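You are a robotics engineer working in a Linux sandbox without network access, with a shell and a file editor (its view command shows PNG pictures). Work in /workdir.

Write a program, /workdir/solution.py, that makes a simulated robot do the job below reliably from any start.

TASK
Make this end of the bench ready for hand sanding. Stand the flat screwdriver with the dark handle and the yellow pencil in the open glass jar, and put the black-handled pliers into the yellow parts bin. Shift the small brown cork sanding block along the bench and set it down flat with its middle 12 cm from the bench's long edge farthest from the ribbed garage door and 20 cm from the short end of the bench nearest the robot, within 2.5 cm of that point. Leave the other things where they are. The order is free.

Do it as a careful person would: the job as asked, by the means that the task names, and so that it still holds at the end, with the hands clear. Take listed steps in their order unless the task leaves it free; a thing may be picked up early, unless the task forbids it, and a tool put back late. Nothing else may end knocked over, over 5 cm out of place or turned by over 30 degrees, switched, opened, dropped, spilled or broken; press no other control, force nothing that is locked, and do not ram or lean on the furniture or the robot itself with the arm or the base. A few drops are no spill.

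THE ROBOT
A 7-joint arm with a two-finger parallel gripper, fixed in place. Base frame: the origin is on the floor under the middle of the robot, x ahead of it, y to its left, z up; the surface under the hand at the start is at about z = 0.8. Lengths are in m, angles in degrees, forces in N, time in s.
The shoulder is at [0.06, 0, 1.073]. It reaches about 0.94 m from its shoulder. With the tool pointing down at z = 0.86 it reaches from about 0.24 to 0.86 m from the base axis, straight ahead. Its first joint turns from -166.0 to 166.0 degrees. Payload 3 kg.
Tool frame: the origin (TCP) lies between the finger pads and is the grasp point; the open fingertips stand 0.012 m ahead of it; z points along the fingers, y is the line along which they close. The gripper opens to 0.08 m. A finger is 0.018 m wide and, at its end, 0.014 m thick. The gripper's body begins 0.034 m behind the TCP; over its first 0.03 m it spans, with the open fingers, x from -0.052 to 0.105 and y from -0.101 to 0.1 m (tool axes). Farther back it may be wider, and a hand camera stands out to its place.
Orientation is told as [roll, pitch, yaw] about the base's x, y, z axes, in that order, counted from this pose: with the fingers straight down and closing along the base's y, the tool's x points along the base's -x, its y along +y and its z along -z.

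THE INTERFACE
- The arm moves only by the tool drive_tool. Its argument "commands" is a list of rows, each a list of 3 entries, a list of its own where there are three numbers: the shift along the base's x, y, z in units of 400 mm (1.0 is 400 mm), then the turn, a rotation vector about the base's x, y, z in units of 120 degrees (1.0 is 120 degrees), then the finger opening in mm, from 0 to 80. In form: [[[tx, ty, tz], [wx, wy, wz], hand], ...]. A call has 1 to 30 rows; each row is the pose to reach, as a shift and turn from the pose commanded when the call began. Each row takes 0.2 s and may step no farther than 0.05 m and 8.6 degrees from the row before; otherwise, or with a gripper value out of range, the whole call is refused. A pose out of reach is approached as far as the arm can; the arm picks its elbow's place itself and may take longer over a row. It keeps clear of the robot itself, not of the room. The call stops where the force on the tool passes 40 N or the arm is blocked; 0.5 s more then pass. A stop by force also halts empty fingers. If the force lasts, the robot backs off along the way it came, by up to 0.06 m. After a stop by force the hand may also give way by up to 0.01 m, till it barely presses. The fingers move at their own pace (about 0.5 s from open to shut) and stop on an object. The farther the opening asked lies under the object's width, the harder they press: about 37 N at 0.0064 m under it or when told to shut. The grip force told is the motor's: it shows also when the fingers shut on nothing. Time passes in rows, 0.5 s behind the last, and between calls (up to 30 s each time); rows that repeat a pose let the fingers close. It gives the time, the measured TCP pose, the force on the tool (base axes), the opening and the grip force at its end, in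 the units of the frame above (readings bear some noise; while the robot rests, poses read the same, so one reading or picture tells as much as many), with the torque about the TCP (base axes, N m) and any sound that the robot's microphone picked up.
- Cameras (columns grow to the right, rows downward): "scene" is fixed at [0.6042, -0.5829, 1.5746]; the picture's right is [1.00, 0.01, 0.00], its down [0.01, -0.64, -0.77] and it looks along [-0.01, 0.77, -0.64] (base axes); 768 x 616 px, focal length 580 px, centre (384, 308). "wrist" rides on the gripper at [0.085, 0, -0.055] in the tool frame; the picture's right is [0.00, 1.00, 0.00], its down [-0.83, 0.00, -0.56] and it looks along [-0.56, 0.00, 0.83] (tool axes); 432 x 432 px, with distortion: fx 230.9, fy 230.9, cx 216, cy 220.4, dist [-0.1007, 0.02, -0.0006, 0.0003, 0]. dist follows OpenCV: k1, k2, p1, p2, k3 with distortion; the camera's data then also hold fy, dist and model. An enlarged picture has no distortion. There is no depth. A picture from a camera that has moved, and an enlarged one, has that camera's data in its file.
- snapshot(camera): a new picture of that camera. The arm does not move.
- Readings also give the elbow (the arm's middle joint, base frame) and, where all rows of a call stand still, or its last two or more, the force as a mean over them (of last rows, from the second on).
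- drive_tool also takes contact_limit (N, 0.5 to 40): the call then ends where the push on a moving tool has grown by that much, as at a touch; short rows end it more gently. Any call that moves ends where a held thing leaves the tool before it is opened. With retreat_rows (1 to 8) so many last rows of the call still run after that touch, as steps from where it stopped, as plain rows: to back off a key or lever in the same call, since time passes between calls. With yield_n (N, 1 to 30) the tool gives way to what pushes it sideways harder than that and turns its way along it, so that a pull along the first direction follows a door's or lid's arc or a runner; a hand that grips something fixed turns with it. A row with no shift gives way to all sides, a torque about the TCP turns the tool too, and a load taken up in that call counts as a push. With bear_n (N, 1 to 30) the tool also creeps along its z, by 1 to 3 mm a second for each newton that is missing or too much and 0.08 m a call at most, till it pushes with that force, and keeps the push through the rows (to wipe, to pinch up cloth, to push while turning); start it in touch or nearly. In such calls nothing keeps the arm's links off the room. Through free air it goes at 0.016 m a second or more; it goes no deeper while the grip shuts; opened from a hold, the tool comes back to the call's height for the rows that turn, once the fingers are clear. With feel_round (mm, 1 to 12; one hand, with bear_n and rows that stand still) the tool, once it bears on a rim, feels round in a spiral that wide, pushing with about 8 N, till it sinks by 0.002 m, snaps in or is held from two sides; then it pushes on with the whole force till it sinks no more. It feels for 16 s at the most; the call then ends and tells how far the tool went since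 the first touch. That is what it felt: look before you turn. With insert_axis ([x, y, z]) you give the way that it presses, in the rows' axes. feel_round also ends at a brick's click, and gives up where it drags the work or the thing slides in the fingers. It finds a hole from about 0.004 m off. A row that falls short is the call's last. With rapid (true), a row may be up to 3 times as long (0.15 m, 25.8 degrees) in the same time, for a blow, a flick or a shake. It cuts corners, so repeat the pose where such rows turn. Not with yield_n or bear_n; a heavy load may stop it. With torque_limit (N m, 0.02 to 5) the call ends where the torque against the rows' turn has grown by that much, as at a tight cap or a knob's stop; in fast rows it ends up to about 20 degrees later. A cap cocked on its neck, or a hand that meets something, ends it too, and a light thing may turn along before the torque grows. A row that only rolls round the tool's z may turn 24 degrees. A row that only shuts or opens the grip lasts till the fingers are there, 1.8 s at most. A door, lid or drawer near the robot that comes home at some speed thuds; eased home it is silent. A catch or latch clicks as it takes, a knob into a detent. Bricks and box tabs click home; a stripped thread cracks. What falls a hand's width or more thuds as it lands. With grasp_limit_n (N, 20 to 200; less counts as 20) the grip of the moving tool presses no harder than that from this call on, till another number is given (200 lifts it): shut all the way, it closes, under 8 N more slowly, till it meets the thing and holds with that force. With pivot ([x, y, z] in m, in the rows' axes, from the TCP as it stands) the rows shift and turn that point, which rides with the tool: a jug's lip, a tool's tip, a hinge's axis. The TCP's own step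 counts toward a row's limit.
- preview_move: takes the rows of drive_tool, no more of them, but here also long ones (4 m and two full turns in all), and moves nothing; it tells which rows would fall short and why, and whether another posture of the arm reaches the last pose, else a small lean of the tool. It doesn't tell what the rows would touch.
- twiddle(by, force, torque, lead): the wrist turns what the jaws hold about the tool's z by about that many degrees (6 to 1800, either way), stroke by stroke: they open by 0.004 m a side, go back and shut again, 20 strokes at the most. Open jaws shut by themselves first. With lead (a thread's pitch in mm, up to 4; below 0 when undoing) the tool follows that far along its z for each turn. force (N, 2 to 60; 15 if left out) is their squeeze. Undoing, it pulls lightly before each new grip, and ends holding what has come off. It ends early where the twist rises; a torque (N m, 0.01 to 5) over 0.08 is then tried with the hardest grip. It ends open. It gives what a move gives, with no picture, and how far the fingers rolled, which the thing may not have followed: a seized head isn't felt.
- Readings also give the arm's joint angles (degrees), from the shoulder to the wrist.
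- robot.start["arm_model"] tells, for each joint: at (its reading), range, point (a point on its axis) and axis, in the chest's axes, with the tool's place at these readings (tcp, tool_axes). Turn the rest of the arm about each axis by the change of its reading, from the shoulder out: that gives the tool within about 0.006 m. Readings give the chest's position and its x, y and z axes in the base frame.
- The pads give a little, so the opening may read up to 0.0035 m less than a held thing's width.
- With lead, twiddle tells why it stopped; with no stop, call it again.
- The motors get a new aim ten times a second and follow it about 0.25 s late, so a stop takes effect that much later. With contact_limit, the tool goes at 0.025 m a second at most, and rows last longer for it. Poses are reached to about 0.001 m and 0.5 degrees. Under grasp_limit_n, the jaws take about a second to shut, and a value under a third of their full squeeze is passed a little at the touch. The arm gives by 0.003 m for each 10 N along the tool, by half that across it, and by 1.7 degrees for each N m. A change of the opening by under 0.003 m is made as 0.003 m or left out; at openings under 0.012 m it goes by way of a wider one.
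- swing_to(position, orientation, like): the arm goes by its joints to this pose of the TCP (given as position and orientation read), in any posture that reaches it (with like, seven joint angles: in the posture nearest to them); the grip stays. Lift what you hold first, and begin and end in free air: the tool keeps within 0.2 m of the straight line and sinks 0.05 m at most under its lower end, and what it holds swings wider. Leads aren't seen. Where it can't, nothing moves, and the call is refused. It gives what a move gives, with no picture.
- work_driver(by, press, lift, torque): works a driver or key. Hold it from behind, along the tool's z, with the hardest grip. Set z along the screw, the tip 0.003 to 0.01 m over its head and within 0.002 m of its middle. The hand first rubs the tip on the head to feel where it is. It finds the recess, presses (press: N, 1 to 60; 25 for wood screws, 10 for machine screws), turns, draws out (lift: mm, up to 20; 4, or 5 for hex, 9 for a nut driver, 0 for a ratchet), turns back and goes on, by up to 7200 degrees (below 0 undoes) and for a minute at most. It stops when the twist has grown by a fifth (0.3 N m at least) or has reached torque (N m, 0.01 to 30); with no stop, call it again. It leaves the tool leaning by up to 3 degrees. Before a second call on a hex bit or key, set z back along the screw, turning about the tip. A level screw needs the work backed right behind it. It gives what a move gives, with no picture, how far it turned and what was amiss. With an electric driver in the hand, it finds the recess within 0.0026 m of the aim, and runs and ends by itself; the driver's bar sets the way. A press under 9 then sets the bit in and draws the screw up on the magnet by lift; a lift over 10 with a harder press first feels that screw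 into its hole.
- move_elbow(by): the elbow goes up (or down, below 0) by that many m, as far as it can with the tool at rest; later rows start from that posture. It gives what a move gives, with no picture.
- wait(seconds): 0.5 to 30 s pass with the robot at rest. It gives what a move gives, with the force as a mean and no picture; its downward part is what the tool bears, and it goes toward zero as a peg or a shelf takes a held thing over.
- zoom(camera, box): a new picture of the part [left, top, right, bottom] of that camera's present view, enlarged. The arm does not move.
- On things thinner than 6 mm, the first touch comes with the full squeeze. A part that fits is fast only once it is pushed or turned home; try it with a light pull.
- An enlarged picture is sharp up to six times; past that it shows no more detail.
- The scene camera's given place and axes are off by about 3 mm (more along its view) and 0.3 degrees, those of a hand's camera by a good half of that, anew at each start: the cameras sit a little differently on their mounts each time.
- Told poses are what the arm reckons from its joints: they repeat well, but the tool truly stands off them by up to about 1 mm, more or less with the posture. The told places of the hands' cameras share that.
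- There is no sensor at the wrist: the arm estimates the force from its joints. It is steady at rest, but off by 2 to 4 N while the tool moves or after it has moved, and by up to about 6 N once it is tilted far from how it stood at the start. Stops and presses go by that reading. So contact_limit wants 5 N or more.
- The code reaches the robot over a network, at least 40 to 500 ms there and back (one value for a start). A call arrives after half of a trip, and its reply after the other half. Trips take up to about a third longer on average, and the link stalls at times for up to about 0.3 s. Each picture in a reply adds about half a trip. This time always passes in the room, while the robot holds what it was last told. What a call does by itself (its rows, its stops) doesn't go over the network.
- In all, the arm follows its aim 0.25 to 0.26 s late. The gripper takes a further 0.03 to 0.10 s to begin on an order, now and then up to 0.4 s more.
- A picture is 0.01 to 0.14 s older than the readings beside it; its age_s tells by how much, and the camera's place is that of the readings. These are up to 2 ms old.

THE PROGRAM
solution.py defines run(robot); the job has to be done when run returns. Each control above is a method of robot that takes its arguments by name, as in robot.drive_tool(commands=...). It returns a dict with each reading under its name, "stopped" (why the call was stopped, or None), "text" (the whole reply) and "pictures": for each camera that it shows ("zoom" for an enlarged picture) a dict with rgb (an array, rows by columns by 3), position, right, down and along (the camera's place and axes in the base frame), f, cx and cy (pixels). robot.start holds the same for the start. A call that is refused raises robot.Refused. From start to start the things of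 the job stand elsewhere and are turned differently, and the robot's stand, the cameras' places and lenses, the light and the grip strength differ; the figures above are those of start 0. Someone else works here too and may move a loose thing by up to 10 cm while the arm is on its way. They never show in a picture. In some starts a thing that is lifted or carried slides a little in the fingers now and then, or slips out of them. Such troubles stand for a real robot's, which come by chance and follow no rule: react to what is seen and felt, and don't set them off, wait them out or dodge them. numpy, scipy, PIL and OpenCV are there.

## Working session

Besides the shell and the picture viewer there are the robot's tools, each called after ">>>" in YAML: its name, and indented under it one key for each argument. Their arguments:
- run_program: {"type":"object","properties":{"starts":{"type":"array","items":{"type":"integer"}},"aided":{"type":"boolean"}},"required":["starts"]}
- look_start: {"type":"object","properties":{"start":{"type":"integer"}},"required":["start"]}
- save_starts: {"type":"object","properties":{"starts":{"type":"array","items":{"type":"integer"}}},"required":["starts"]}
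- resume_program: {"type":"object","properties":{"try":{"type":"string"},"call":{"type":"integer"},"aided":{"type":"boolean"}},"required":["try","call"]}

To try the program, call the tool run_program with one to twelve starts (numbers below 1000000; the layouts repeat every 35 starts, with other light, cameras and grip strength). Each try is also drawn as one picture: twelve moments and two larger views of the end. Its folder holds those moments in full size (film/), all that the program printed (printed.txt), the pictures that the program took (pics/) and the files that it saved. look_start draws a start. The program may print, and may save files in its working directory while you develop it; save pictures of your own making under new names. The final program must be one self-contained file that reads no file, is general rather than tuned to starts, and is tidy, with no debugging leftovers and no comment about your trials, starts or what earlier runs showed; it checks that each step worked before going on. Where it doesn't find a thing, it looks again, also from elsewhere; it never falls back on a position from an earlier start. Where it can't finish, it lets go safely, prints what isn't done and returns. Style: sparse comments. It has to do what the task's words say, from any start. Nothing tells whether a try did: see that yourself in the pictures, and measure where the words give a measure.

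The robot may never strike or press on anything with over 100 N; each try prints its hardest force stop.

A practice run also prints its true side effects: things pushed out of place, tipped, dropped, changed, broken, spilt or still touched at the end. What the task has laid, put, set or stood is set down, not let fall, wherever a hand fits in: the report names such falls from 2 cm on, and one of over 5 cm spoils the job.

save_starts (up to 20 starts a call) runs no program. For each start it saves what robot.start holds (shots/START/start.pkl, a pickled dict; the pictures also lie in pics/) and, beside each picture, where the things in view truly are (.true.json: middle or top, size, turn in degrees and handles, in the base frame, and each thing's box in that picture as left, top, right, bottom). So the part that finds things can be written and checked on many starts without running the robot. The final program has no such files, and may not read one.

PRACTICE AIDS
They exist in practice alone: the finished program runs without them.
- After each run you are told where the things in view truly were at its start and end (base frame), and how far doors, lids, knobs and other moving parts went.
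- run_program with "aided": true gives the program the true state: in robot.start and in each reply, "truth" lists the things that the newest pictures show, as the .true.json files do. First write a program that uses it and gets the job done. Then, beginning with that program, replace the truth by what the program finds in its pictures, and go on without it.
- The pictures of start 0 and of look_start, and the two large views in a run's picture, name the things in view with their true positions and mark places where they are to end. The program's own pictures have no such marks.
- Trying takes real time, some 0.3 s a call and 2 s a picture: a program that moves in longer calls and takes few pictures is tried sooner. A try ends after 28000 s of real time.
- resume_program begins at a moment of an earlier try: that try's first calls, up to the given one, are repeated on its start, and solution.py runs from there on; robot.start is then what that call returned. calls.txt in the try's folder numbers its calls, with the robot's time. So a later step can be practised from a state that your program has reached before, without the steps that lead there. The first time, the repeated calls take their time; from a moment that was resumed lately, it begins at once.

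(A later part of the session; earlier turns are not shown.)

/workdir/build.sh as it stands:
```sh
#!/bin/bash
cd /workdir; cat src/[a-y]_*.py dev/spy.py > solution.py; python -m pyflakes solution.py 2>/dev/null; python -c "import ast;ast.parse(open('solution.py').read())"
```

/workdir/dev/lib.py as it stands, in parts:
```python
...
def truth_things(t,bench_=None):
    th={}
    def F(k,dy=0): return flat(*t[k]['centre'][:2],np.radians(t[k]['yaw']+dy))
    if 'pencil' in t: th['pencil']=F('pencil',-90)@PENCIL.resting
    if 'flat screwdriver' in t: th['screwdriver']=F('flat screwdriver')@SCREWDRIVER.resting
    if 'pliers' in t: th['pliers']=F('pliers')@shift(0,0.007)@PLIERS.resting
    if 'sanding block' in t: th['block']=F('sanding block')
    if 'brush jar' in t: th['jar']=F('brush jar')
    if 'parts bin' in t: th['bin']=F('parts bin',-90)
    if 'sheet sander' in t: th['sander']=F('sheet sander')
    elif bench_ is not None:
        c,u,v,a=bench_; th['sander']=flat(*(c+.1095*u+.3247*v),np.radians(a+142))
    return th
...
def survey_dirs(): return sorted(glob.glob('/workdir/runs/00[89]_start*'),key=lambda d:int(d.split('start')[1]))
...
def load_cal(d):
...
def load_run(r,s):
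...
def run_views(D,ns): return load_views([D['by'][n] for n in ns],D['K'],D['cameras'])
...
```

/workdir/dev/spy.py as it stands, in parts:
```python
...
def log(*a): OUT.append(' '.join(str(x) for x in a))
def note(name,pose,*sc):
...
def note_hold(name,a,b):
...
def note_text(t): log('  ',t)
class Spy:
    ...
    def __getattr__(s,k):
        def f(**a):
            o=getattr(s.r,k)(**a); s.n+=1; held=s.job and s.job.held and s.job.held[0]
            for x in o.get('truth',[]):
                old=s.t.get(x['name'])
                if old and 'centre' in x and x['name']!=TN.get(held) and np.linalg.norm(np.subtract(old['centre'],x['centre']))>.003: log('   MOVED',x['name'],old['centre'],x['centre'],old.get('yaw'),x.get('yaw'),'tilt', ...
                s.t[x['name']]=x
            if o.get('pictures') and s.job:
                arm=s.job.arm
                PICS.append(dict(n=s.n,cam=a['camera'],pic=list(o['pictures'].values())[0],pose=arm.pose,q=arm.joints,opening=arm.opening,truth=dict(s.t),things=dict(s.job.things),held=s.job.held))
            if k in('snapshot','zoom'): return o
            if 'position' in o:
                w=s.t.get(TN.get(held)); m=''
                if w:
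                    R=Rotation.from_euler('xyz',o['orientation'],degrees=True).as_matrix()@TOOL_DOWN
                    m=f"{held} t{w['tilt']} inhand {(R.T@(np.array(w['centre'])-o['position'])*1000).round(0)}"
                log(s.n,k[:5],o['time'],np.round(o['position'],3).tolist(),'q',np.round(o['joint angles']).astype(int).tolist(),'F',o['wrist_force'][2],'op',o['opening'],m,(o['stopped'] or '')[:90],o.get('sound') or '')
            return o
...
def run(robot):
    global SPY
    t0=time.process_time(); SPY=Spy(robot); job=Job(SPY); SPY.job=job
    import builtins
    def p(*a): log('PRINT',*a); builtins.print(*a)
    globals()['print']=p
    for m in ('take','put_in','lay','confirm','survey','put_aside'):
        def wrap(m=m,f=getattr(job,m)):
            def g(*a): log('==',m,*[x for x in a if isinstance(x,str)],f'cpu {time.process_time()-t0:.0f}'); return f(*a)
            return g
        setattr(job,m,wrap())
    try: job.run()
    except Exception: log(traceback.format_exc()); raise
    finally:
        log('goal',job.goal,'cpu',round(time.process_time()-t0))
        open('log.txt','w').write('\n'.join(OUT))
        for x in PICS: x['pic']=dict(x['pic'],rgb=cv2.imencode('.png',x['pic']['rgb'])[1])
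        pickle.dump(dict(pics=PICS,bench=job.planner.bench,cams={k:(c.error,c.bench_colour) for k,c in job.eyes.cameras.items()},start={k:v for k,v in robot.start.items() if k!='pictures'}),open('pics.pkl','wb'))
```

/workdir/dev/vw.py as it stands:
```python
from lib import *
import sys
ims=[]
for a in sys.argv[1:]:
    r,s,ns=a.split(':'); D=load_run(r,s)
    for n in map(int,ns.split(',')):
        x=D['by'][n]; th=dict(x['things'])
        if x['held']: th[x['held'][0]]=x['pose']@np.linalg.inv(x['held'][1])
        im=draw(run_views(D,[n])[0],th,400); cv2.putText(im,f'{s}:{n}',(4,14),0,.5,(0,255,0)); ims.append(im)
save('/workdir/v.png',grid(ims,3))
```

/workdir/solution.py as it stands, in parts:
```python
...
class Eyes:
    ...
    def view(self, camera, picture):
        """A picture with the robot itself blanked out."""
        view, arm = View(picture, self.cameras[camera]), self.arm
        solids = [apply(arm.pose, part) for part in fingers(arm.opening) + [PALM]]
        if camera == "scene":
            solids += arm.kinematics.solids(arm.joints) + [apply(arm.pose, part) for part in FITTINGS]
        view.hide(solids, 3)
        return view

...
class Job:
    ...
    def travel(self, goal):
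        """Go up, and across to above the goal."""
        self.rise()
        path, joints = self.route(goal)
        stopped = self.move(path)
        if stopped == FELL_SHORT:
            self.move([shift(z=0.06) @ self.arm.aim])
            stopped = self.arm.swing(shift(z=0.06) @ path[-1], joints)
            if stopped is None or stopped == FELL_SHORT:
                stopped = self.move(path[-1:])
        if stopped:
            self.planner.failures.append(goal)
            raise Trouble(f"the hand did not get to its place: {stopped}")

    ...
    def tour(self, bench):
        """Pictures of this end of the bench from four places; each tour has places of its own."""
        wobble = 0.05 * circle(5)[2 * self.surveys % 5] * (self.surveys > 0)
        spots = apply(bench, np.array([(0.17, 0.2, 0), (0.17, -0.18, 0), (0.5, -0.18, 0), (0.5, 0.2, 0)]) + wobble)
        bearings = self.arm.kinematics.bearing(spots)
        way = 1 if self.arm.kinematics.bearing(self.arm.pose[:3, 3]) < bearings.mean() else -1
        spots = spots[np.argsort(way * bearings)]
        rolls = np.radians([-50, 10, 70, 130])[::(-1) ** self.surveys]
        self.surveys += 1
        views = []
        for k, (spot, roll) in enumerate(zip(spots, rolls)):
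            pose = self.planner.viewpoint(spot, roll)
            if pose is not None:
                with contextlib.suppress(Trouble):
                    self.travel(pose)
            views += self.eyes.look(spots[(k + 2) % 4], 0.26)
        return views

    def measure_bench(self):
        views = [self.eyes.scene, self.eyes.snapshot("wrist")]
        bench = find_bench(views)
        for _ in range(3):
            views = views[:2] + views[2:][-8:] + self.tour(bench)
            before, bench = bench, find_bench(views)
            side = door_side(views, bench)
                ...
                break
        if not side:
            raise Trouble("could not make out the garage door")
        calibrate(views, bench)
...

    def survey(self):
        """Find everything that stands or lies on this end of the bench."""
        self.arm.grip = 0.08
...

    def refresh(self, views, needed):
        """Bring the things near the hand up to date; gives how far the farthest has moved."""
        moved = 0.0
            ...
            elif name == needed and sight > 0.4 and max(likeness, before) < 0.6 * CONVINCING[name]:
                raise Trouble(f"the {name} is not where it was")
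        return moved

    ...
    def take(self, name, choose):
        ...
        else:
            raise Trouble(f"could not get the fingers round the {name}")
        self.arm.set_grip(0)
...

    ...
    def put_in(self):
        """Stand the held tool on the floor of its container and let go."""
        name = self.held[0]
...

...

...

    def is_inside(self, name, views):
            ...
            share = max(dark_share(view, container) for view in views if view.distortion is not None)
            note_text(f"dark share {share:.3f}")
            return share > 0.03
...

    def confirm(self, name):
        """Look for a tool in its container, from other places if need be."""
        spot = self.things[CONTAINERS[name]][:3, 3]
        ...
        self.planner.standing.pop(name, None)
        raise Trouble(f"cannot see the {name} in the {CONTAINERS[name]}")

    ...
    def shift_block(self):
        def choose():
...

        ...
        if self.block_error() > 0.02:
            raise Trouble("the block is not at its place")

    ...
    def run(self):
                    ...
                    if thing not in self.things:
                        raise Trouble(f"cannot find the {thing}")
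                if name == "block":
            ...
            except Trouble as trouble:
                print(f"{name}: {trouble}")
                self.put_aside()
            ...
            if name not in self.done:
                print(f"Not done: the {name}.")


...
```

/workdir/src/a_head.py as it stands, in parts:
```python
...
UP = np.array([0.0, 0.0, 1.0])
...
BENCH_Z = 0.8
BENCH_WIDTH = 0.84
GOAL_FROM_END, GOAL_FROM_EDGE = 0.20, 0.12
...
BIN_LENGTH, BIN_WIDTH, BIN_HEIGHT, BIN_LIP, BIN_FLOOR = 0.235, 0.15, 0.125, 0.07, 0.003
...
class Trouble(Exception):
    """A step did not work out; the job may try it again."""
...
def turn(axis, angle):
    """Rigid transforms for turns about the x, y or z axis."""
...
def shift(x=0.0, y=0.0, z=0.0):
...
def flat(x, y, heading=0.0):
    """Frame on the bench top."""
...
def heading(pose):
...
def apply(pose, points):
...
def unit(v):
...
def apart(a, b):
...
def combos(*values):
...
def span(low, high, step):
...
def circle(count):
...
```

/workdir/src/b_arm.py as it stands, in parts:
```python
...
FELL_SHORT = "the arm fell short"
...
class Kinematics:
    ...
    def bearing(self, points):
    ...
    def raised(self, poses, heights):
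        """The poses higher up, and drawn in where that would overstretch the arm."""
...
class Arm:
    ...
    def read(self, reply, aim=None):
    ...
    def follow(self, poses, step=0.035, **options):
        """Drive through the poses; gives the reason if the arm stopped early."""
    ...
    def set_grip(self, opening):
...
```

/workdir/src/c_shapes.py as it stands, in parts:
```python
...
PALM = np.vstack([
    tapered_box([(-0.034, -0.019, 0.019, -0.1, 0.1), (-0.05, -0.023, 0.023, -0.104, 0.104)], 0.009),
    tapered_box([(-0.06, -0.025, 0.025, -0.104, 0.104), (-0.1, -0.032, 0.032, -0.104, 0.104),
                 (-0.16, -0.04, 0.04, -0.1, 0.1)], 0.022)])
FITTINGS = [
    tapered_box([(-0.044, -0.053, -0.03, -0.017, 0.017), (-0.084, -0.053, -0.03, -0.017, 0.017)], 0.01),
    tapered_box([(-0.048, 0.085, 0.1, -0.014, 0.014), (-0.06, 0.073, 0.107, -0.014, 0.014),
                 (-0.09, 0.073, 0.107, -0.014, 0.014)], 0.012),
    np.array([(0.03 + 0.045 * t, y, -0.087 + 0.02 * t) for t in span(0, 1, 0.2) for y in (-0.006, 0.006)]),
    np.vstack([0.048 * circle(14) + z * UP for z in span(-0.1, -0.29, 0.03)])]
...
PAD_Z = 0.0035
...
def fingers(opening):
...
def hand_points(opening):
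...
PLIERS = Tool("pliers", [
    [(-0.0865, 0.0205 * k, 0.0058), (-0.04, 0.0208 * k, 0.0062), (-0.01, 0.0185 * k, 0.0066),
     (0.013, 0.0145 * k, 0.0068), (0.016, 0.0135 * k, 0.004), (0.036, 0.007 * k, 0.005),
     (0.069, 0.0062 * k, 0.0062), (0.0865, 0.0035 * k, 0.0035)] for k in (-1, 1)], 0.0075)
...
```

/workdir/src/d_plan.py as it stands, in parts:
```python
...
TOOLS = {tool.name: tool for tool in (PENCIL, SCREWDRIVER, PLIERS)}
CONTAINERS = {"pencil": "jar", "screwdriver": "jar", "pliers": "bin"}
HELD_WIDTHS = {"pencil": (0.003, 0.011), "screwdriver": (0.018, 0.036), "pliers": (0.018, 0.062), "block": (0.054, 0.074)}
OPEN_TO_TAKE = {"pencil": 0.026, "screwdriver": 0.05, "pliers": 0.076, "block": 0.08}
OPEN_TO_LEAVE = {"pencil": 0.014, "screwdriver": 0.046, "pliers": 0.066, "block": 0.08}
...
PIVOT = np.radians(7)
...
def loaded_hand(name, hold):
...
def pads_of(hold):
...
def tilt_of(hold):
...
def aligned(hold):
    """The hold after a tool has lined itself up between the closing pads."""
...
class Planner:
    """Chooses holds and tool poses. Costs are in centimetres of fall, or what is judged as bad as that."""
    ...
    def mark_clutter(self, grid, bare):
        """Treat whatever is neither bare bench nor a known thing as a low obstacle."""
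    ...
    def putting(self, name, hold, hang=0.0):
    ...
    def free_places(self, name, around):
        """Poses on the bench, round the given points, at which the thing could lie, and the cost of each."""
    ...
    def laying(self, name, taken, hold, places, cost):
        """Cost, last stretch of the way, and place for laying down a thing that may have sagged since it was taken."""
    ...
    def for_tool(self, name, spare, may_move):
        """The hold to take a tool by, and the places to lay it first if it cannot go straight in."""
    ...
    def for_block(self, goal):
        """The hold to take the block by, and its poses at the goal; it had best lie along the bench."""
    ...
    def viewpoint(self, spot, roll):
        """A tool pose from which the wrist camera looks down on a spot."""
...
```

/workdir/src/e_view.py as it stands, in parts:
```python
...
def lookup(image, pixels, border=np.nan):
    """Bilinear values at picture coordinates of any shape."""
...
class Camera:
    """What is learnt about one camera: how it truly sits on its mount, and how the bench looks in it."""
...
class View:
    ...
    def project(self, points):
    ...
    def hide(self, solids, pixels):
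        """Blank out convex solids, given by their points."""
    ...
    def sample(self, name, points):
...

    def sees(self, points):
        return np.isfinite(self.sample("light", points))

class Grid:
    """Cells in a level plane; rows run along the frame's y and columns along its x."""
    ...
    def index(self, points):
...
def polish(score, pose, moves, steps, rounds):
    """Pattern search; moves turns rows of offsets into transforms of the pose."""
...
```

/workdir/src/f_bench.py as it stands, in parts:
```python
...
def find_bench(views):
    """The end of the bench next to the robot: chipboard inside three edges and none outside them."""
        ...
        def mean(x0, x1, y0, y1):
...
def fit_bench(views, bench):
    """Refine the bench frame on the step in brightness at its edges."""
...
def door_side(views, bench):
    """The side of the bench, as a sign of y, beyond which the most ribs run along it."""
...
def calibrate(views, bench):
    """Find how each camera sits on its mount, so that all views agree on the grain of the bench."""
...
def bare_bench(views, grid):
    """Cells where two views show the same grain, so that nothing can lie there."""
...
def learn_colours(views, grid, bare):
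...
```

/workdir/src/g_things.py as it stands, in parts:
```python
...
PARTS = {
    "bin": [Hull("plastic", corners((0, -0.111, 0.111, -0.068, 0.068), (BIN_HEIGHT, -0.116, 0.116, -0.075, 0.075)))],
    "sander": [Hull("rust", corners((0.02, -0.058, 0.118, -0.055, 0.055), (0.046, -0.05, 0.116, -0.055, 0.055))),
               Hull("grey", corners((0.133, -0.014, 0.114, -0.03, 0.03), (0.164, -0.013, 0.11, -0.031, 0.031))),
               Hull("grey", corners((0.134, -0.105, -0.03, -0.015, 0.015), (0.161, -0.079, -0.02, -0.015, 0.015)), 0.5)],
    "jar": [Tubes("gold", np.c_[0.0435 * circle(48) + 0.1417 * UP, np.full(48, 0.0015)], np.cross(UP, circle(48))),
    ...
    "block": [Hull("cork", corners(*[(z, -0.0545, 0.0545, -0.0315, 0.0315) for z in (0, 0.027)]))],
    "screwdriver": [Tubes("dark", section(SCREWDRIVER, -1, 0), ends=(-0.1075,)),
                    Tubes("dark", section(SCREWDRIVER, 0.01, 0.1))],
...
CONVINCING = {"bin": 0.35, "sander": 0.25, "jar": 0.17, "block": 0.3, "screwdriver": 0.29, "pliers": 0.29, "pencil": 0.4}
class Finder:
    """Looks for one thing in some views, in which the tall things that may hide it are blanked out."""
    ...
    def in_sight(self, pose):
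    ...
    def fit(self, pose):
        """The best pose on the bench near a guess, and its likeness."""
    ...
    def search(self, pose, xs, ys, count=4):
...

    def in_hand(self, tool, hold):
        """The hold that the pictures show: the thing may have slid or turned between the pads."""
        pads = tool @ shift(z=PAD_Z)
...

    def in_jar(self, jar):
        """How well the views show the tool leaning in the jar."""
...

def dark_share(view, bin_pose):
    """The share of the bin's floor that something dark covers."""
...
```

View /workdir/start0/pics/000_scene.png

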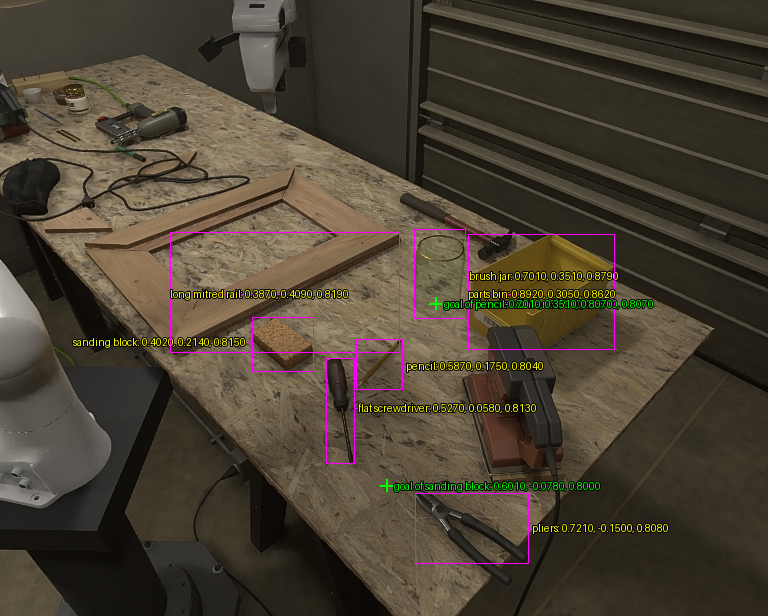

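```bash
cd /workdir && cp src/h_job.py dev/h_job_old.py && cat > src/h_job.py <<'EOF'


# ---------------------------------------------------------------- the job

class Eyes:
    def __init__(self, robot, arm):
        self.robot, self.arm = robot, arm
        self.cameras = {"scene": Camera(1.0), "wrist": Camera(0.6)}
        self.scene = self.snapshot("scene")

    def view(self, camera, picture):
        """A picture with the robot itself blanked out."""
        view, arm = View(picture, self.cameras[camera]), self.arm
        solids = [apply(arm.pose, part) for part in fingers(arm.opening) + [PALM]]
        if camera == "scene":
            solids += arm.kinematics.solids(arm.joints) + [apply(arm.pose, part) for part in FITTINGS]
        view.hide(solids, 3)
        return view

    def snapshot(self, camera):
        return self.view(camera, self.robot.snapshot(camera=camera)["pictures"][camera])

    def zoom(self, points, radius):
        """An enlarged scene picture of everything within the radius of the points."""
        pixels = self.scene.project(np.reshape(points, (-1, 1, 3)) + np.vstack([radius * circle(12), 0.16 * UP]))
        low, high = (np.nan_to_num(bound(pixels, (0, 1))).clip(0, self.scene.size) for bound in (np.min, np.max))
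        size = self.scene.size * np.clip(((high - low) / self.scene.size).max(), 0.2, 1)
        low = np.clip((low + high - size) / 2, 0, self.scene.size - size)
        reply = self.robot.zoom(camera="scene", box=[int(value) for value in (*low, *(low + size))])
        return self.view("scene", reply["pictures"]["zoom"])

    def look(self, points, radius=0.24):
        return [self.snapshot("wrist"), self.zoom(points, radius)]


class Load:
    """A thing in the hand: where it lay, how it was taken, how it is held now and at what slope it stops sagging."""

    def __init__(self, name, origin, tool):
        self.name, self.origin = name, origin
        hold = np.linalg.inv(origin) @ tool
        self.taken = self.hold = aligned(hold) if name in TOOLS else hold
        self.hang = 0.0

    def pose(self, tool):
        return tool @ np.linalg.inv(self.hold)

    def points(self):
        """The loaded hand in the tool frame, with room for the pliers' heavy head to swing down."""
        swing = (self.name == "pliers") * (PLIERS.reach + abs(pads_of(self.hold)[0]) - 0.035)
        return np.vstack([loaded_hand(self.name, self.hold), swing * circle(24)[:, [0, 2, 1]]])


def displacement(a, b):
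    ends = [(-0.07, 0, 0), (0.07, 0, 0)]
    return np.linalg.norm(apply(a, ends) - apply(b, ends), axis=1).max()


class Job:
    def __init__(self, robot):
        self.robot = robot
        self.arm = Arm(robot)
        self.eyes = Eyes(robot, self.arm)
        self.planner = Planner(self.arm.kinematics)
        self.things = self.planner.things
        self.goal = None
        self.load = None
        self.done = set()
        self.tours = 0

    # -- moving

    def move(self, poses, **options):
        stopped = self.arm.follow(poses, **options)
        if self.load and stopped:
            self.arm.set_grip(0)
        if self.load and self.arm.opening < 0.0025:
            name, self.load = self.load.name, None
            raise Trouble(f"the {name} slipped out of the fingers")
        return stopped

    def route(self, goal):
        points = self.load.points() if self.load else hand_points(0.08)
        return self.planner.route(self.arm.aim, self.arm.joints, goal, points)

    def column(self, pose, start, end):
        return self.arm.kinematics.raised(pose, span(start, end, 0.02))

    def rise(self):
        foot = self.arm.aim
        height = self.route(foot)[0][0, 2, 3] - foot[2, 3]
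        if height > 0.002:
            way = self.column(foot, 0, height)
            self.move(way[1:2], step=0.007)
            self.move(way[2:])

    def travel(self, goal):
        """Go up, and across to above the goal."""
        self.rise()
        path, joints = self.route(goal)
        stopped = self.move(path)
        if stopped == FELL_SHORT:
            self.move([shift(z=0.06) @ self.arm.aim])
            stopped = self.arm.swing(shift(z=0.06) @ path[-1], joints)
            if stopped is None or stopped == FELL_SHORT:
                stopped = self.move(path[-1:])
        if stopped:
            self.planner.failures.append(goal)
            raise Trouble(f"the hand did not get to its place: {stopped}")

    def descend(self, goal, height=0.0):
        """Go down to a height over the goal, unless something is in the way."""
        start = max(self.arm.aim[2, 3] - goal[2, 3], height)
        return self.move(self.column(goal, start, height), contact_limit=8)

    def lower(self, way):
        """Go down to a way and feel along it; gives how far from its end the hand has stopped."""
        stopped = self.descend(way[0])
        curved = len(way) > 2 and apart(self.arm.pose, way[0])[0] < 0.03
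        for _ in range(3 if curved else not stopped):
            passed = np.argmin(apart(self.arm.pose, way[:-1])[0])
            if not self.move(way[passed + 1:], step=0.002, contact_limit=6) or apart(self.arm.pose, way[-1])[0] < 0.015:
                break
        return apart(self.arm.pose, way[-1])[0]

    # -- looking

    def tour(self, bench):
        """Pictures of this end of the bench from four places; each tour has places of its own."""
        wobble = 0.05 * circle(5)[2 * self.tours % 5] * (self.tours > 0)
        spots = apply(bench, np.array([(0.17, 0.2, 0), (0.17, -0.18, 0), (0.5, -0.18, 0), (0.5, 0.2, 0)]) + wobble)
        bearings = self.arm.kinematics.bearing(spots)
        way = 1 if self.arm.kinematics.bearing(self.arm.pose[:3, 3]) < bearings.mean() else -1
        spots = spots[np.argsort(way * bearings)]
        rolls = np.radians([-50, 10, 70, 130])[::(-1) ** self.tours]
        self.tours += 1
        views = []
        for k, (spot, roll) in enumerate(zip(spots, rolls)):
            self.hover_over(spot, roll)
            views += self.eyes.look(spots[(k + 2) % 4], 0.26)
        return views

    def hover_over(self, spot, roll):
        pose = self.planner.viewpoint(spot, roll)
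        if pose is not None:
            with contextlib.suppress(Trouble):
                self.travel(pose)

    def measure_bench(self):
        views = [self.eyes.scene, self.eyes.snapshot("wrist")]
        bench = find_bench(views)
        for _ in range(3):
            views = views[:2] + views[2:][-8:] + self.tour(bench)
            before, bench = bench, find_bench(views)
            side = door_side(views, bench)
            if side and apart(before, bench)[0] < 0.1:
                break
        if not side:
            raise Trouble("could not make out the garage door")
        calibrate(views, bench)
        self.planner.bench = bench = fit_bench(views, bench)
        self.goal = apply(bench, [(GOAL_FROM_END, -side * (BENCH_WIDTH / 2 - GOAL_FROM_EDGE), 0)])[0]
        return views

    def survey(self):
        """Find everything that stands or lies on this end of the bench."""
        views = self.measure_bench() if self.goal is None else self.tour(self.planner.bench)
        grid = Grid(self.planner.bench, (0, 0.9), (-BENCH_WIDTH / 2, BENCH_WIDTH / 2), 0.002)
        bare = bare_bench(views, grid)
        learn_colours(views, grid, bare)
        for name in PARTS:
            if name in TOOLS and name in self.done:
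                continue
            pose, likeness = Finder(name, views, self.things).search(self.planner.bench, (-0.08, 0.85), (-0.5, 0.5))
            note(name, pose, likeness)
            if likeness > CONVINCING[name]:
                self.things[name] = pose
            elif name in HELD_WIDTHS:
                self.things.pop(name, None)
        self.planner.mark_clutter(grid, bare)

    def refresh(self, views, needed=None):
        """Bring the things near the hand up to date; gives how far the farthest has moved."""
        moved = 0.0
        for name, known in list(self.things.items()):
            if name != needed and apart(known, self.arm.pose)[0] > 0.45:
                continue
            finder = Finder(name, [view for view in views if view.overlooks(known)], self.things)
            before, sight = finder.likeness(known), finder.in_sight(known)
            if sight < 0.3 or (name != needed and before > CONVINCING[name]):
                continue
            pose, likeness = finder.track(known)
            distance = displacement(pose, known)
            note(name, pose, likeness, before, sight)
            if likeness > max(CONVINCING[name], before + 0.05 + 5 * min(distance, 0.02)):
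                self.things[name], moved = pose, max(moved, distance)
            elif name == needed and sight > 0.6 and max(likeness, before) < 0.6 * CONVINCING[name]:
                raise Trouble(f"the {name} is not where it was")
        return moved

    def recheck_hold(self, views):
        """See whether the held thing has turned or slid; gives by how much."""
        load = self.load
        before, sag = load.pose(self.arm.pose), tilt_of(load.hold)
        hold = load.hold
        load.hold = Finder(load.name, views, {}).in_hand(self.arm.pose, load.hold)
        note_hold(load.name, hold, load.hold)
        after = load.pose(self.arm.pose)
        if tilt_of(load.hold) > sag + PIVOT:
            load.hang = max(load.hang, np.arcsin(-after[2, 0]))
        return displacement(before, after)

    def is_inside(self, name, views):
        container = self.things[CONTAINERS[name]]
        if CONTAINERS[name] == "bin":
            share = Finder("bin", views, self.things).dark_share(container)
            note_text(f"dark share {share:.3f}")
            return share > 0.02
        pose, likeness = Finder(name, views, {}).in_jar(container)
        note(name + " in jar", pose, likeness)
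        if likeness > 0.2:
            self.planner.standing[name] = np.linalg.inv(container) @ pose
        return likeness > 0.2

    def confirm(self, name):
        """Look for a tool in its container, from other places if need be."""
        for roll in (None, 0, 1.6):
            spot = self.things[CONTAINERS[name]][:3, 3]
            if roll is not None:
                self.hover_over(spot, roll)
            views = self.eyes.look(spot + 0.05 * UP, 0.16)
            self.refresh(views)
            if self.is_inside(name, views):
                return
        self.planner.standing.pop(name, None)
        raise Trouble(f"cannot see the {name} in the {CONTAINERS[name]}")

    # -- handling

    def take(self, name, choose):
        """Pick a thing up; choose gives a hold and places for it, and is asked again whenever things have moved."""
        self.arm.grip = OPEN_TO_TAKE[name]
        for _ in range(4):
            hold, places = choose()
            self.travel(self.things[name] @ hold)
            if self.approach(name, hold):
                break
        else:
            raise Trouble(f"could not get the fingers round the {name}")
        self.arm.set_grip(0)
        if not HELD_WIDTHS[name][0] < self.arm.opening < HELD_WIDTHS[name][1]:
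            self.let_go(OPEN_TO_TAKE[name])
            self.planner.failures.append(self.things[name] @ hold)
            raise Trouble(f"the fingers did not close on the {name}")
        self.load = Load(name, self.things.pop(name), self.arm.pose)
        self.rise()
        self.recheck_hold(self.eyes.look(self.arm.pose[:3, 3] - 0.1 * UP, 0.2))
        return places

    def approach(self, name, hold):
        """Go down to a hold in stages, looking before and after each; False if the plan no longer fits."""
        def disturbed():
            return self.refresh(self.eyes.look(self.things[name][:3, 3]), name) > 0.008

        if disturbed():
            return False
        goal, slack = self.things[name] @ hold, 0.005 * (name in ("pencil", "pliers"))
        blocked = self.descend(goal, 0.06)
        if not blocked:
            if disturbed():
                return False
            goal = self.things[name] @ hold
            blocked = self.lower(shift(z=[0.012, -slack]) @ goal) > slack + 0.004
        if blocked:
            if not disturbed():
                self.planner.failures.append(goal)
            return False
        if slack:
            self.move([shift(z=max(0.0008, goal[2, 3] - 0.002 - self.arm.pose[2, 3])) @ self.arm.pose])
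        return not disturbed()

    def let_go(self, opening):
        self.load = None
        self.arm.set_grip(opening)
        self.rise()

    def bring(self, plan, needed=None):
        """Bring the held thing above the way that plan gives, until a fresh look finds nothing changed."""
        for looks_left in (3, 2, 1, 0):
            way, *rest = plan()
            self.travel(way[0])
            if looks_left:
                views = self.eyes.look([np.r_[way[0, :2, 3], BENCH_Z], self.arm.pose[:3, 3] - 0.1 * UP], 0.2)
                if max(self.refresh(views, needed), self.recheck_hold(views)) < 0.003:
                    break
        return way, *rest

    def lay(self, places, cost):
        """Set the held thing down on the bench, at the best of the places."""
        load = self.load
        for _ in range(2):
            way, place = self.bring(lambda: self.planner.laying(load.name, load.taken, load.hold, places, cost))
            if self.lower(way) < 0.025:
                break
            self.planner.failures.append(way[0])
        else:
            raise Trouble(f"the {load.name} met something on its way down")
        self.things[load.name] = place
        self.let_go(OPEN_TO_TAKE[load.name])
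        self.refresh(self.eyes.look(place[:3, 3]), load.name)

    def put_in(self):
        """Stand the held tool on the floor of its container and let go."""
        load, container = self.load, CONTAINERS[self.load.name]

        def plan():
            cost, way = self.planner.putting(load.name, load.hold, load.hang)
            if np.isinf(cost):
                raise Trouble(f"the {load.name} cannot be brought into the {container} as it is held")
            return way, cost

        for slack in (0.02, 0.03, 0.04):
            way, cost = self.bring(plan, container)
            left = self.lower(way)
            note_text(f"put {load.name}: cost {cost/1000:.4f} left {left:.3f}")
            if self.refresh(self.eyes.look(self.things[container][:3, 3]), container) < 0.025:
                if left < slack:
                    break
                self.planner.failures.append(way[0])
        else:
            raise Trouble(f"the {load.name} did not go down into the {container}")
        if container == "jar":
            self.planner.standing[load.name] = np.linalg.inv(self.things["jar"]) @ load.pose(self.arm.pose)
        self.let_go(OPEN_TO_LEAVE[load.name])

    def put_aside(self):
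        """Set whatever is still in the hand down on the bench, and bring the hand clear."""
        with contextlib.suppress(Trouble):
            if self.load:
                self.lay(*self.planner.free_places(self.load.name, [self.load.origin[:3, 3], self.goal]))
        with contextlib.suppress(Trouble):
            if self.load:
                back = self.load.origin @ self.load.taken
                self.travel(back)
                self.lower(shift(z=[0.02, -0.005]) @ back)
                self.let_go(OPEN_TO_TAKE[self.load.name])
        with contextlib.suppress(Trouble):
            self.rise()

    def stow(self, name):
        for may_move in (True, True, False):
            places = self.take(name, lambda: self.planner.for_tool(name, self.goal, may_move))
            if places is None:
                break
            self.lay(*places)
        self.put_in()
        self.confirm(name)

    def shift_block(self):
        self.refresh(self.eyes.look(self.things["block"][:3, 3]), "block")
        for tolerance in (0.01, 0.012, 0.015, 0.02):
            if np.linalg.norm((self.things["block"][:3, 3] - self.goal)[:2]) < tolerance:
                return
            self.lay(*self.take("block", lambda: self.planner.for_block(self.goal)))
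        raise Trouble("the block is not at its place")

    def attempt(self, name):
        for thing in ("sander", CONTAINERS.get(name, name)):
            if thing not in self.things:
                raise Trouble(f"cannot find the {thing}")
        if name == "block":
            self.shift_block()
        elif name in self.things:
            self.done.discard("block")
            self.stow(name)
        else:
            self.confirm(name)

    def run(self):
        tries = dict.fromkeys(["pencil", "pliers", "screwdriver", "block"], 0)
        stale = True
        while steps := [name for name in tries if name not in self.done and tries[name] < 6]:
            name = min(steps, key=lambda name: tries[name] // 2 + 1.5 * (name == "block"))
            self.planner.margin = 0.011 if tries[name] < 2 else 0.005
            try:
                if self.load:
                    raise Trouble("the hand is not free")
                if stale:
                    self.survey()
                    stale = False
                self.attempt(name)
                self.done.add(name)
            except (Trouble, self.robot.Refused) as trouble:
                print(f"{name}: {trouble}")
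                tries[name] += 1
                self.put_aside()
                stale = True
        for name in tries:
            if name not in self.done:
                print(f"Not done: the {name}.")


def run(robot):
    Job(robot).run()
EOF
python - <<'EOF'
import re
p='/workdir/src/g_things.py'; s=open(p).read()
a=s.index('    def in_hand(self'); b=s.index('    def in_jar(self')
s=s[:a]+'''    def track(self, known):
        """The best pose near a known one, or farther off if someone has moved the thing."""
        pose, likeness = self.fit(known)
        if likeness < 1.7 * CONVINCING[self.name]:
            far, far_likeness = self.search(flat(*known[:2, 3]), (-0.22, 0.22), (-0.22, 0.22), 2)
            if far_likeness > likeness + 0.08 and apart(far, known)[0] < 0.16:
                pose, likeness = far, far_likeness
        if self.name == "jar":
            pose = flat(*pose[:2, 3], heading(known))
        elif self.name in ("block", "bin") and pose[:3, 0] @ known[:3, 0] < 0:
            pose = pose @ turn("z", np.pi)
        return pose, likeness

    def in_hand(self, tool, hold):
        """The hold that the pictures show: the thing may have turned or slid between the pads."""
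        pads, known = tool @ shift(z=PAD_Z), tool @ np.linalg.inv(hold)

        def moves(pose, offsets):
            along = shift(*(offsets[:, :1] * pose[:3, 0] + offsets[:, 1:2] * pose[:3, 2]).T)
            return pads @ turn("y", offsets[:, 2]) @ np.linalg.inv(pads) @ along @ pose

        def score(poses, size):
            slid = (np.linalg.inv(poses) @ pads)[:, :3, 3] - pads_of(hold)
            return self.score(poses, size) - 5 * np.linalg.norm(slid, axis=1)

        guesses = moves(known, np.stack(combos([0, -0.01, 0.01], [0], np.radians(np.r_[0, span(-100, 100, 2)])), 1))
        fits = np.array([polish(score, guess, moves, (0.001, 0.0005, 0.008), (3, 1.5, 0.7))
                         for guess in (known, guesses[np.argmax(score(guesses, 4))])])
        before, after = score(known[None], 2)[0], score(fits, 2)
        if after.max() > max(0.2, before + 0.08, before / 0.8):
            return np.linalg.inv(fits[np.argmax(after)]) @ tool
        return hold

'''+s[b:]
a=s.index('def dark_share')
s=s[:a].rstrip('\n')+'''

    def dark_share(self, pose):
        """The share of the bin's opening through which something dark shows."""
        opening = Grid(pose @ shift(z=BIN_HEIGHT), (-0.095, 0.095), (-0.06, 0.06), 0.002)
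        shares = [0.0]
        for view, layer in zip(self.views, self.layers):
            plastic = lookup(layer["plastic"], view.project(opening.points))
            if view.distortion is not None and (plastic > 0.7).mean() > 0.2:
                light = view.sample("light", opening.points)
                dark = (plastic < 0.3) & (light < np.median(light[plastic > 0.7]) - 0.4)
                shares.append(dark.sum() / np.isfinite(plastic).sum())
        return max(shares)
'''
open(p,'w').write(s)
p='/workdir/src/e_view.py'; s=open(p).read()
s=s.replace('''    def sees(self, points):''','''    def overlooks(self, pose):
        """Whether the view is steep enough to tell where a thing lies; the fixed camera's always is."""
        return self.distortion is None or unit(self.pose[:3, 3] - pose[:3, 3])[2] > 0.55

    def sees(self, points):''')
open(p,'w').write(s)
p='/workdir/dev/spy.py'; s=open(p).read()
s=s.replace("held=s.job and s.job.held and s.job.held[0]","held=s.job and s.job.load and s.job.load.name")
s=s.replace("held=s.job.held))","held=s.job.load and (s.job.load.name,s.job.load.hold)))")
s=s.replace("    def p(*a): log('PRINT',*a); builtins.print(*a)","""    def p(*a):
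        log('PRINT',*a); builtins.print(*a); pl=job.planner
        STATES.append(dict(n=SPY.n,msg=a,things=dict(pl.things),standing=dict(pl.standing),failures=list(pl.failures),margin=pl.margin,load=job.load and dict(vars(job.load)),goal=job.goal))""")
s=s.replace("PICS=[]","PICS=[]; STATES=[]").replace("dict(pics=PICS,","dict(pics=PICS,states=STATES,goal=job.goal,")
open(p,'w').write(s)
EOF
./build.sh; ls runs | tr '\n' ' '; du -sh runs; df -h /workdir | tail -1
```

```text
003_start2 004_start5 005_start30 006_start30 007_start30 008_start0 008_start1 008_start2 008_start3 009_start12 009_start15 009_start17 009_start20 009_start23 009_start27 009_start29 009_start31 009_start33 009_start4 009_start6 009_start9 010_start30 011_start35 011_start39 011_start41 011_start44 011_start51 011_start66 1.1G	runs
/dev/vda        252G  2.6G   79G   4% /
```

```bash
cd /workdir/dev && cat > t_ds.py <<'EOF'
from lib import *
import sys
o=[]
for d in survey_dirs():
    s,V,t,b=load_cal(d); th=truth_things(t,bench(t))
    o.append(f"{s}:"+"/".join(f"{Finder('bin',[v],th).dark_share(th['bin']):.3f}" for v in V if v.distortion is not None and Finder('bin',[v],th).dark_share(th['bin'])>0.002)+f" j{Finder('pencil',V[-4:],{}).in_jar(th['jar'])[1]:.2f},{Finder('screwdriver',V[-4:],{}).in_jar(th['jar'])[1]:.2f}")
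print(' | '.join(o))
for r,s in [('010',30)]+[('011',k) for k in (35,39,41,44,51,66)]:
    D=load_run(r,s); o=[]
    for x in D['pics']:
        if x['cam']!='wrist' or 'bin' not in x['things'] or (x['held'] and x['held'][0]=='pliers'): continue
        tr=x['truth']; inb=np.linalg.norm(np.subtract(tr['pliers']['centre'],tr['parts bin']['centre'])[:2])<.1
        sh=Finder('bin',run_views(D,[x['n']]),x['things']).dark_share(x['things']['bin'])
        if sh>0.002: o.append(f"{x['n']}{'IN' if inb else '-'}{sh:.3f}")
    print(s,' '.join(o))
EOF
python t_ds.py
```

```text
0: j0.20,0.04 | 1: j0.08,0.03 | 2:0.024 j0.30,0.06 | 3:0.023/0.002 j0.22,0.17 | 4:0.041 j0.32,0.06 | 6: j0.22,0.07 | 9: j0.29,0.07 | 12:0.017/0.048 j0.26,0.06 | 15: j0.34,0.13 | 17: j0.18,0.03 | 20: j0.56,0.12 | 23: j0.15,0.03 | 27:0.016 j0.36,0.07 | 29:0.003 j0.28,0.02 | 31: j0.37,0.04 | 33: j0.39,0.11
30 82IN0.031
35 
39 91IN0.005 123IN0.027 126IN0.053 160IN0.156 163IN0.049 198IN0.314 235IN0.053 259IN0.051 283IN0.054 319IN0.052
41 115IN0.030 148IN0.019 151IN0.011 180IN0.004 183IN0.057 186IN0.018
44 186IN0.060 189IN0.011 196IN0.013 202IN0.054
51 55-0.342 93-0.177 103-0.194 130-0.122 152-0.186 168-0.197 178-0.181 202-0.060 205-0.136
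66 202IN0.049
```

```bash
cd /workdir/dev && cat > t_rf.py <<'EOF'
from lib import *
import sys
TN={'pencil':'pencil','screwdriver':'flat screwdriver','pliers':'pliers','block':'sanding block','jar':'brush jar','bin':'parts bin','sander':'sheet sander'}
# replay: in_hand from the stored hold, and tracking of every lying thing
for a in sys.argv[1:]:
    r,s=a.split(':'); D=load_run(r,s); o=[]; o2=[]
    for x in D['pics']:
        if x['cam']!='wrist': continue
        ns=[x['n']]+([x['n']+1] if x['n']+1 in D['by'] and D['by'][x['n']+1]['cam']=='scene' else []); V=run_views(D,ns); tr=D['by'][ns[-1]]['truth']
        if x['held']:
            n,h=x['held']; h2=Finder(n,V,{}).in_hand(x['pose'],h); c=np.array(tr[TN[n]]['centre'])
            e=lambda h:np.linalg.norm((x['pose']@np.linalg.inv(h))[:3,3]-c)*1000
            if e(h)>9 or h2 is not h: o.append(f"{x['n']}{n[:3]} {e(h):.0f}>{e(h2):.0f}")
        for n,k in x['things'].items():
            if apart(k,x['pose'])[0]>.25 or n=='sander': continue
            f=Finder(n,[v for v in V if v.overlooks(k)],x['things']); b,si=f.likeness(k),f.in_sight(k)
            if si<.3: continue
            p,l=f.track(k); d=displacement(p,k); c=np.array(tr[TN[n]]['centre']); e=lambda p:np.linalg.norm((p[:3,3]-c)[:2])*1000
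            if l>max(CONVINCING[n],b+.05+5*min(d,.02)):
                if d>.004: o2.append(f"{x['n']}{n[:3]} d{d*1000:.0f} {e(k):.0f}>{e(p):.0f} ({b:.2f}>{l:.2f} s{si:.1f})")
            elif max(l,b)<.6*CONVINCING[n] and si>.6: o2.append(f"{x['n']}{n[:3]} LOST e{e(k):.0f} {l:.2f} s{si:.1f}")
    print(s,'HOLD',' | '.join(o)); print('   TRACK',' | '.join(o2),flush=True)
EOF
(python t_rf.py 011:35 011:39 011:41 > /tmp/a.txt 2>&1 &  python t_rf.py 011:44 011:51 011:66 010:30 > /tmp/b.txt 2>&1; wait); cat /tmp/a.txt /tmp/b.txt
```

```text
35 HOLD 91pli 57>9 | 122scr 7>4 | 148blo 15>17 | 152blo 17>17
   TRACK 159blo d4 4>1 (0.64>0.85 s1.7)
39 HOLD 76pli 19>9 | 80pli 10>10 | 84pli 9>9 | 334blo 16>14 | 337blo 14>14
   TRACK 102scr d22 26>4 (0.43>0.63 s0.9) | 113scr d24 26>2 (0.42>0.63 s0.9) | 138scr d23 25>2 (0.44>0.61 s0.9) | 149scr d23 24>1 (0.43>0.61 s0.9) | 174scr d26 26>1 (0.42>0.60 s0.9) | 185scr d23 25>2 (0.43>0.62 s0.9) | 210scr d25 27>3 (0.41>0.62 s0.9) | 221scr d23 26>4 (0.41>0.61 s0.9) | 294scr d22 25>4 (0.43>0.62 s0.9) | 305scr d25 27>2 (0.40>0.63 s0.9) | 344blo d7 3>1 (0.64>0.90 s2.1)
41 HOLD 212scr 10>10 | 238blo 15>15
   TRACK 36pen d5 4>2 (0.28>0.87 s2.1) | 43scr d6 1>7 (0.44>0.53 s0.5) | 48pli d8 9>6 (0.28>0.42 s0.4) | 63pli d8 6>9 (0.27>0.66 s2.1) | 138scr d10 9>1 (0.48>0.60 s1.7)
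44 HOLD 164pli 66>8 | 170pli 36>36 | 176pli 36>36 | 179pli 43>43 | 244blo 15>15
   TRACK 51pli d9 11>7 (0.37>0.55 s1.5) | 54pli d11 11>7 (0.40>0.56 s1.6) | 74pli d10 11>7 (0.34>0.57 s2.1) | 101pli d5 6>8 (0.30>0.52 s2.1) | 117pli d41 33>8 (-0.00>0.58 s2.1) | 133pli d48 36>8 (-0.03>0.57 s2.1) | 186bin d28 24>1 (-0.02>0.56 s1.5)
51 HOLD 79pli 88>17 | 227scr 11>11 | 250blo 14>14
   TRACK 
66 HOLD 130scr 3>2 | 155pli 9>9 | 158pli 12>12 | 162pli 10>10 | 165pli 14>13 | 190blo 16>12
   TRACK 
30 HOLD 98blo 15>15
   TRACK 
```

```bash
cd /workdir/dev && python vw.py 011:51:55,168,205 011:39:198,160 011:44:186,202 010:30:82 011:66:202
```

```text
(no output)
```

View /workdir/v.png

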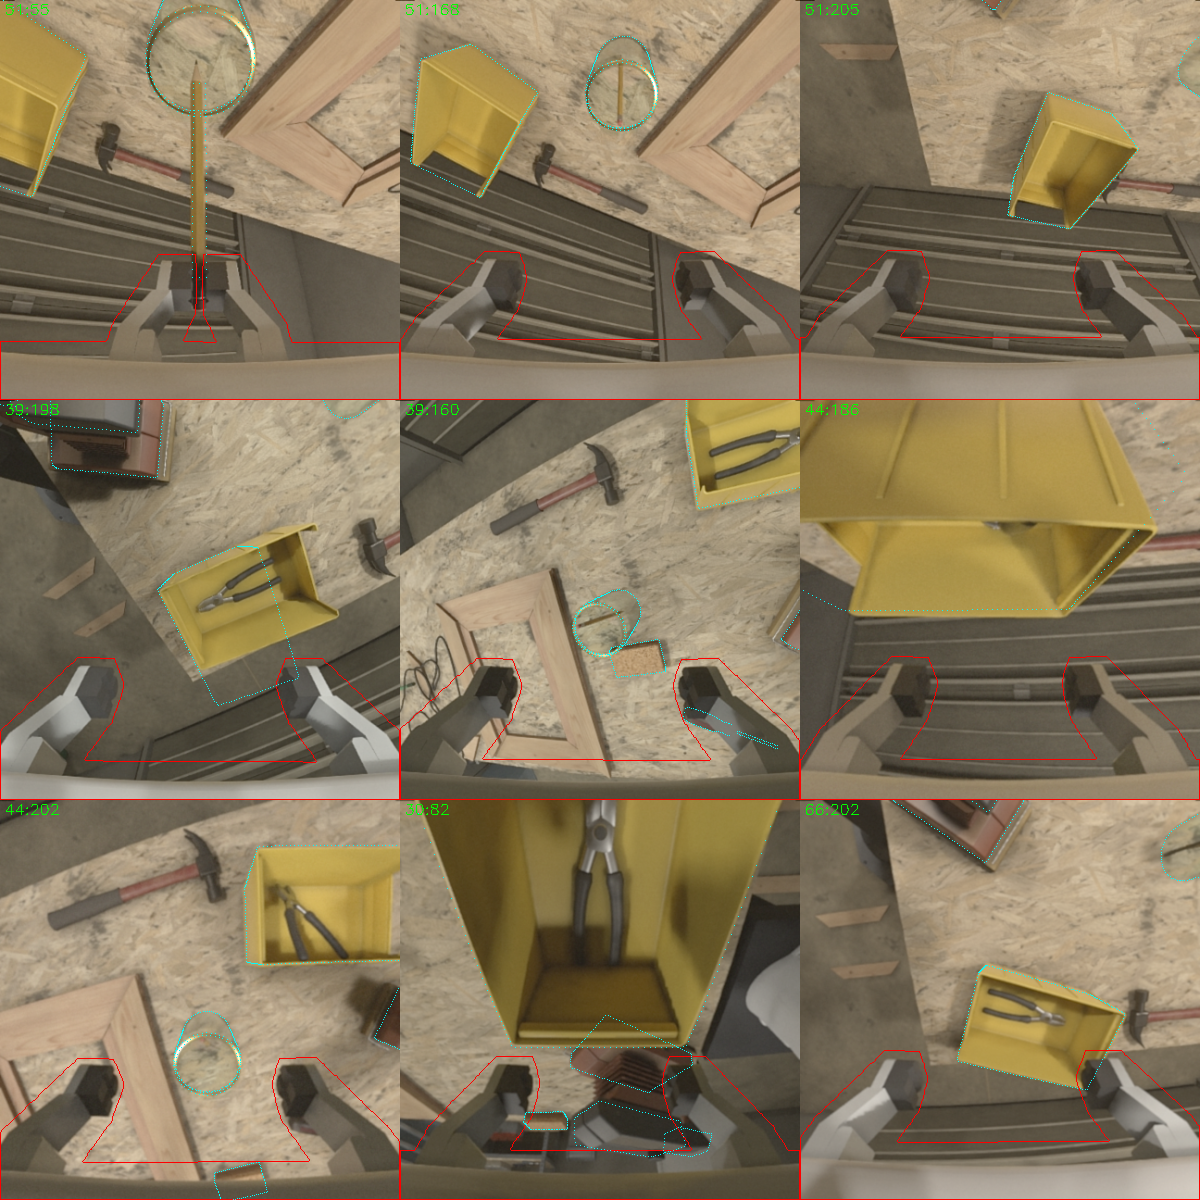

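```bash
cd /workdir && python - <<'EOF'
p='/workdir/src/g_things.py'; s=open(p).read()
a=s.index('    def dark_share')
s=s[:a]+'''    def dark_share(self, pose):
        """The share of the bin's inside that something dark covers; what shows through its low end is left out."""
        rim = Grid(pose @ shift(z=BIN_HEIGHT), (-0.1, 0.1), (-0.06, 0.06), 0.002).points
        shares = [0.0]
        for view, layer in zip(self.views, self.layers):
            rays = rim - view.pose[:3, 3]
            lower = apply(np.linalg.inv(pose), rim + rays * (BIN_LIP - BIN_HEIGHT) / rays[..., 2:])
            plastic = np.where(np.abs(lower[..., 0]) < 0.095, lookup(layer["plastic"], view.project(rim)), np.nan)
            if view.distortion is not None and (plastic > 0.7).mean() > 0.15:
                light = view.sample("light", rim)
                dark = (plastic < 0.3) & (light < np.median(light[plastic > 0.7]) - 0.3)
                shares.append(dark.sum() / np.isfinite(plastic).sum())
        return max(shares)
'''
open(p,'w').write(s)
EOF
cd dev; sed -i "s/Finder('pencil',V\[-4:\],{})/Finder('pencil',V[-4:],th)/" t_ds.py; python t_ds.py; grep -n "see bin\|^== \|MOVED parts" ../runs/011_start39/log.txt | head -40
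```

```text
0: j0.20,0.04 | 1: j0.08,0.03 | 2: j0.30,0.06 | 3: j0.22,0.17 | 4: j0.32,0.06 | 6: j0.22,0.07 | 9: j0.29,0.07 | 12: j0.26,0.06 | 15: j0.34,0.13 | 17: j0.18,0.03 | 20: j0.56,0.12 | 23: j0.13,0.03 | 27: j0.36,0.07 | 29: j0.28,0.02 | 31: j0.37,0.04 | 33: j0.39,0.11
30 82IN0.067
35 
39 91IN0.033 123IN0.030 126IN0.068 160IN0.157 163IN0.062 198IN0.139 235IN0.068 259IN0.066 283IN0.070 319IN0.069
41 115IN0.037 148IN0.048 151IN0.018 180IN0.019 183IN0.091 186IN0.024
44 189IN0.014 196IN0.018 202IN0.063
51 
66 174IN0.006 202IN0.065
1:== survey cpu 0
6:   see bin [0.681 0.423 0.8  ] 84 err [ 1. -1.] [0.75]
13:== take pencil cpu 13
26:== lay cpu 16
37:== take pencil cpu 17
50:== put_in cpu 20
61:== confirm pencil cpu 20
63:== take pliers cpu 21
76:== put_in cpu 26
78:   see bin [0.681 0.423 0.8  ] 84 err [ 1. -1.] [0.68 0.68 1.7 ]
82:   see bin [0.681 0.423 0.8  ] 84 err [ 1. -1.] [0.68 0.68 1.86]
86:   see bin [0.681 0.423 0.8  ] 84 err [ 1. -1.] [0.67 0.67 1.86]
95:== confirm pliers cpu 28
97:== take screwdriver cpu 28
117:== put_aside cpu 34
119:== survey cpu 34
124:   see bin [0.682 0.423 0.8  ] 84 err [ 2. -0.] [0.69]
129:== take screwdriver cpu 40
148:== put_aside cpu 45
150:== survey cpu 45
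156:   see bin [0.717 0.374 0.8  ] 173 err [ 37. -49.] [0.36]
161:== take screwdriver cpu 52
179:== put_aside cpu 56
181:== survey cpu 56
186:   see bin [0.681 0.422 0.8  ] 84 err [ 1. -1.] [0.72]
191:== take screwdriver cpu 64
211:== put_aside cpu 69
213:== survey cpu 69
219:   see bin [0.682 0.422 0.8  ] 84 err [ 2. -1.] [0.72]
224:== take block cpu 75
233:== put_aside cpu 76
237:== survey cpu 76
242:   see bin [0.681 0.423 0.8  ] 84 err [ 1. -0.] [0.68]
247:== take block cpu 83
256:== put_aside cpu 84
260:== survey cpu 84
265:   see bin [0.681 0.423 0.8  ] -96 err [ 1. -0.] [0.73]
270:== take screwdriver cpu 91
288:== put_aside cpu 96
290:== survey cpu 96
```

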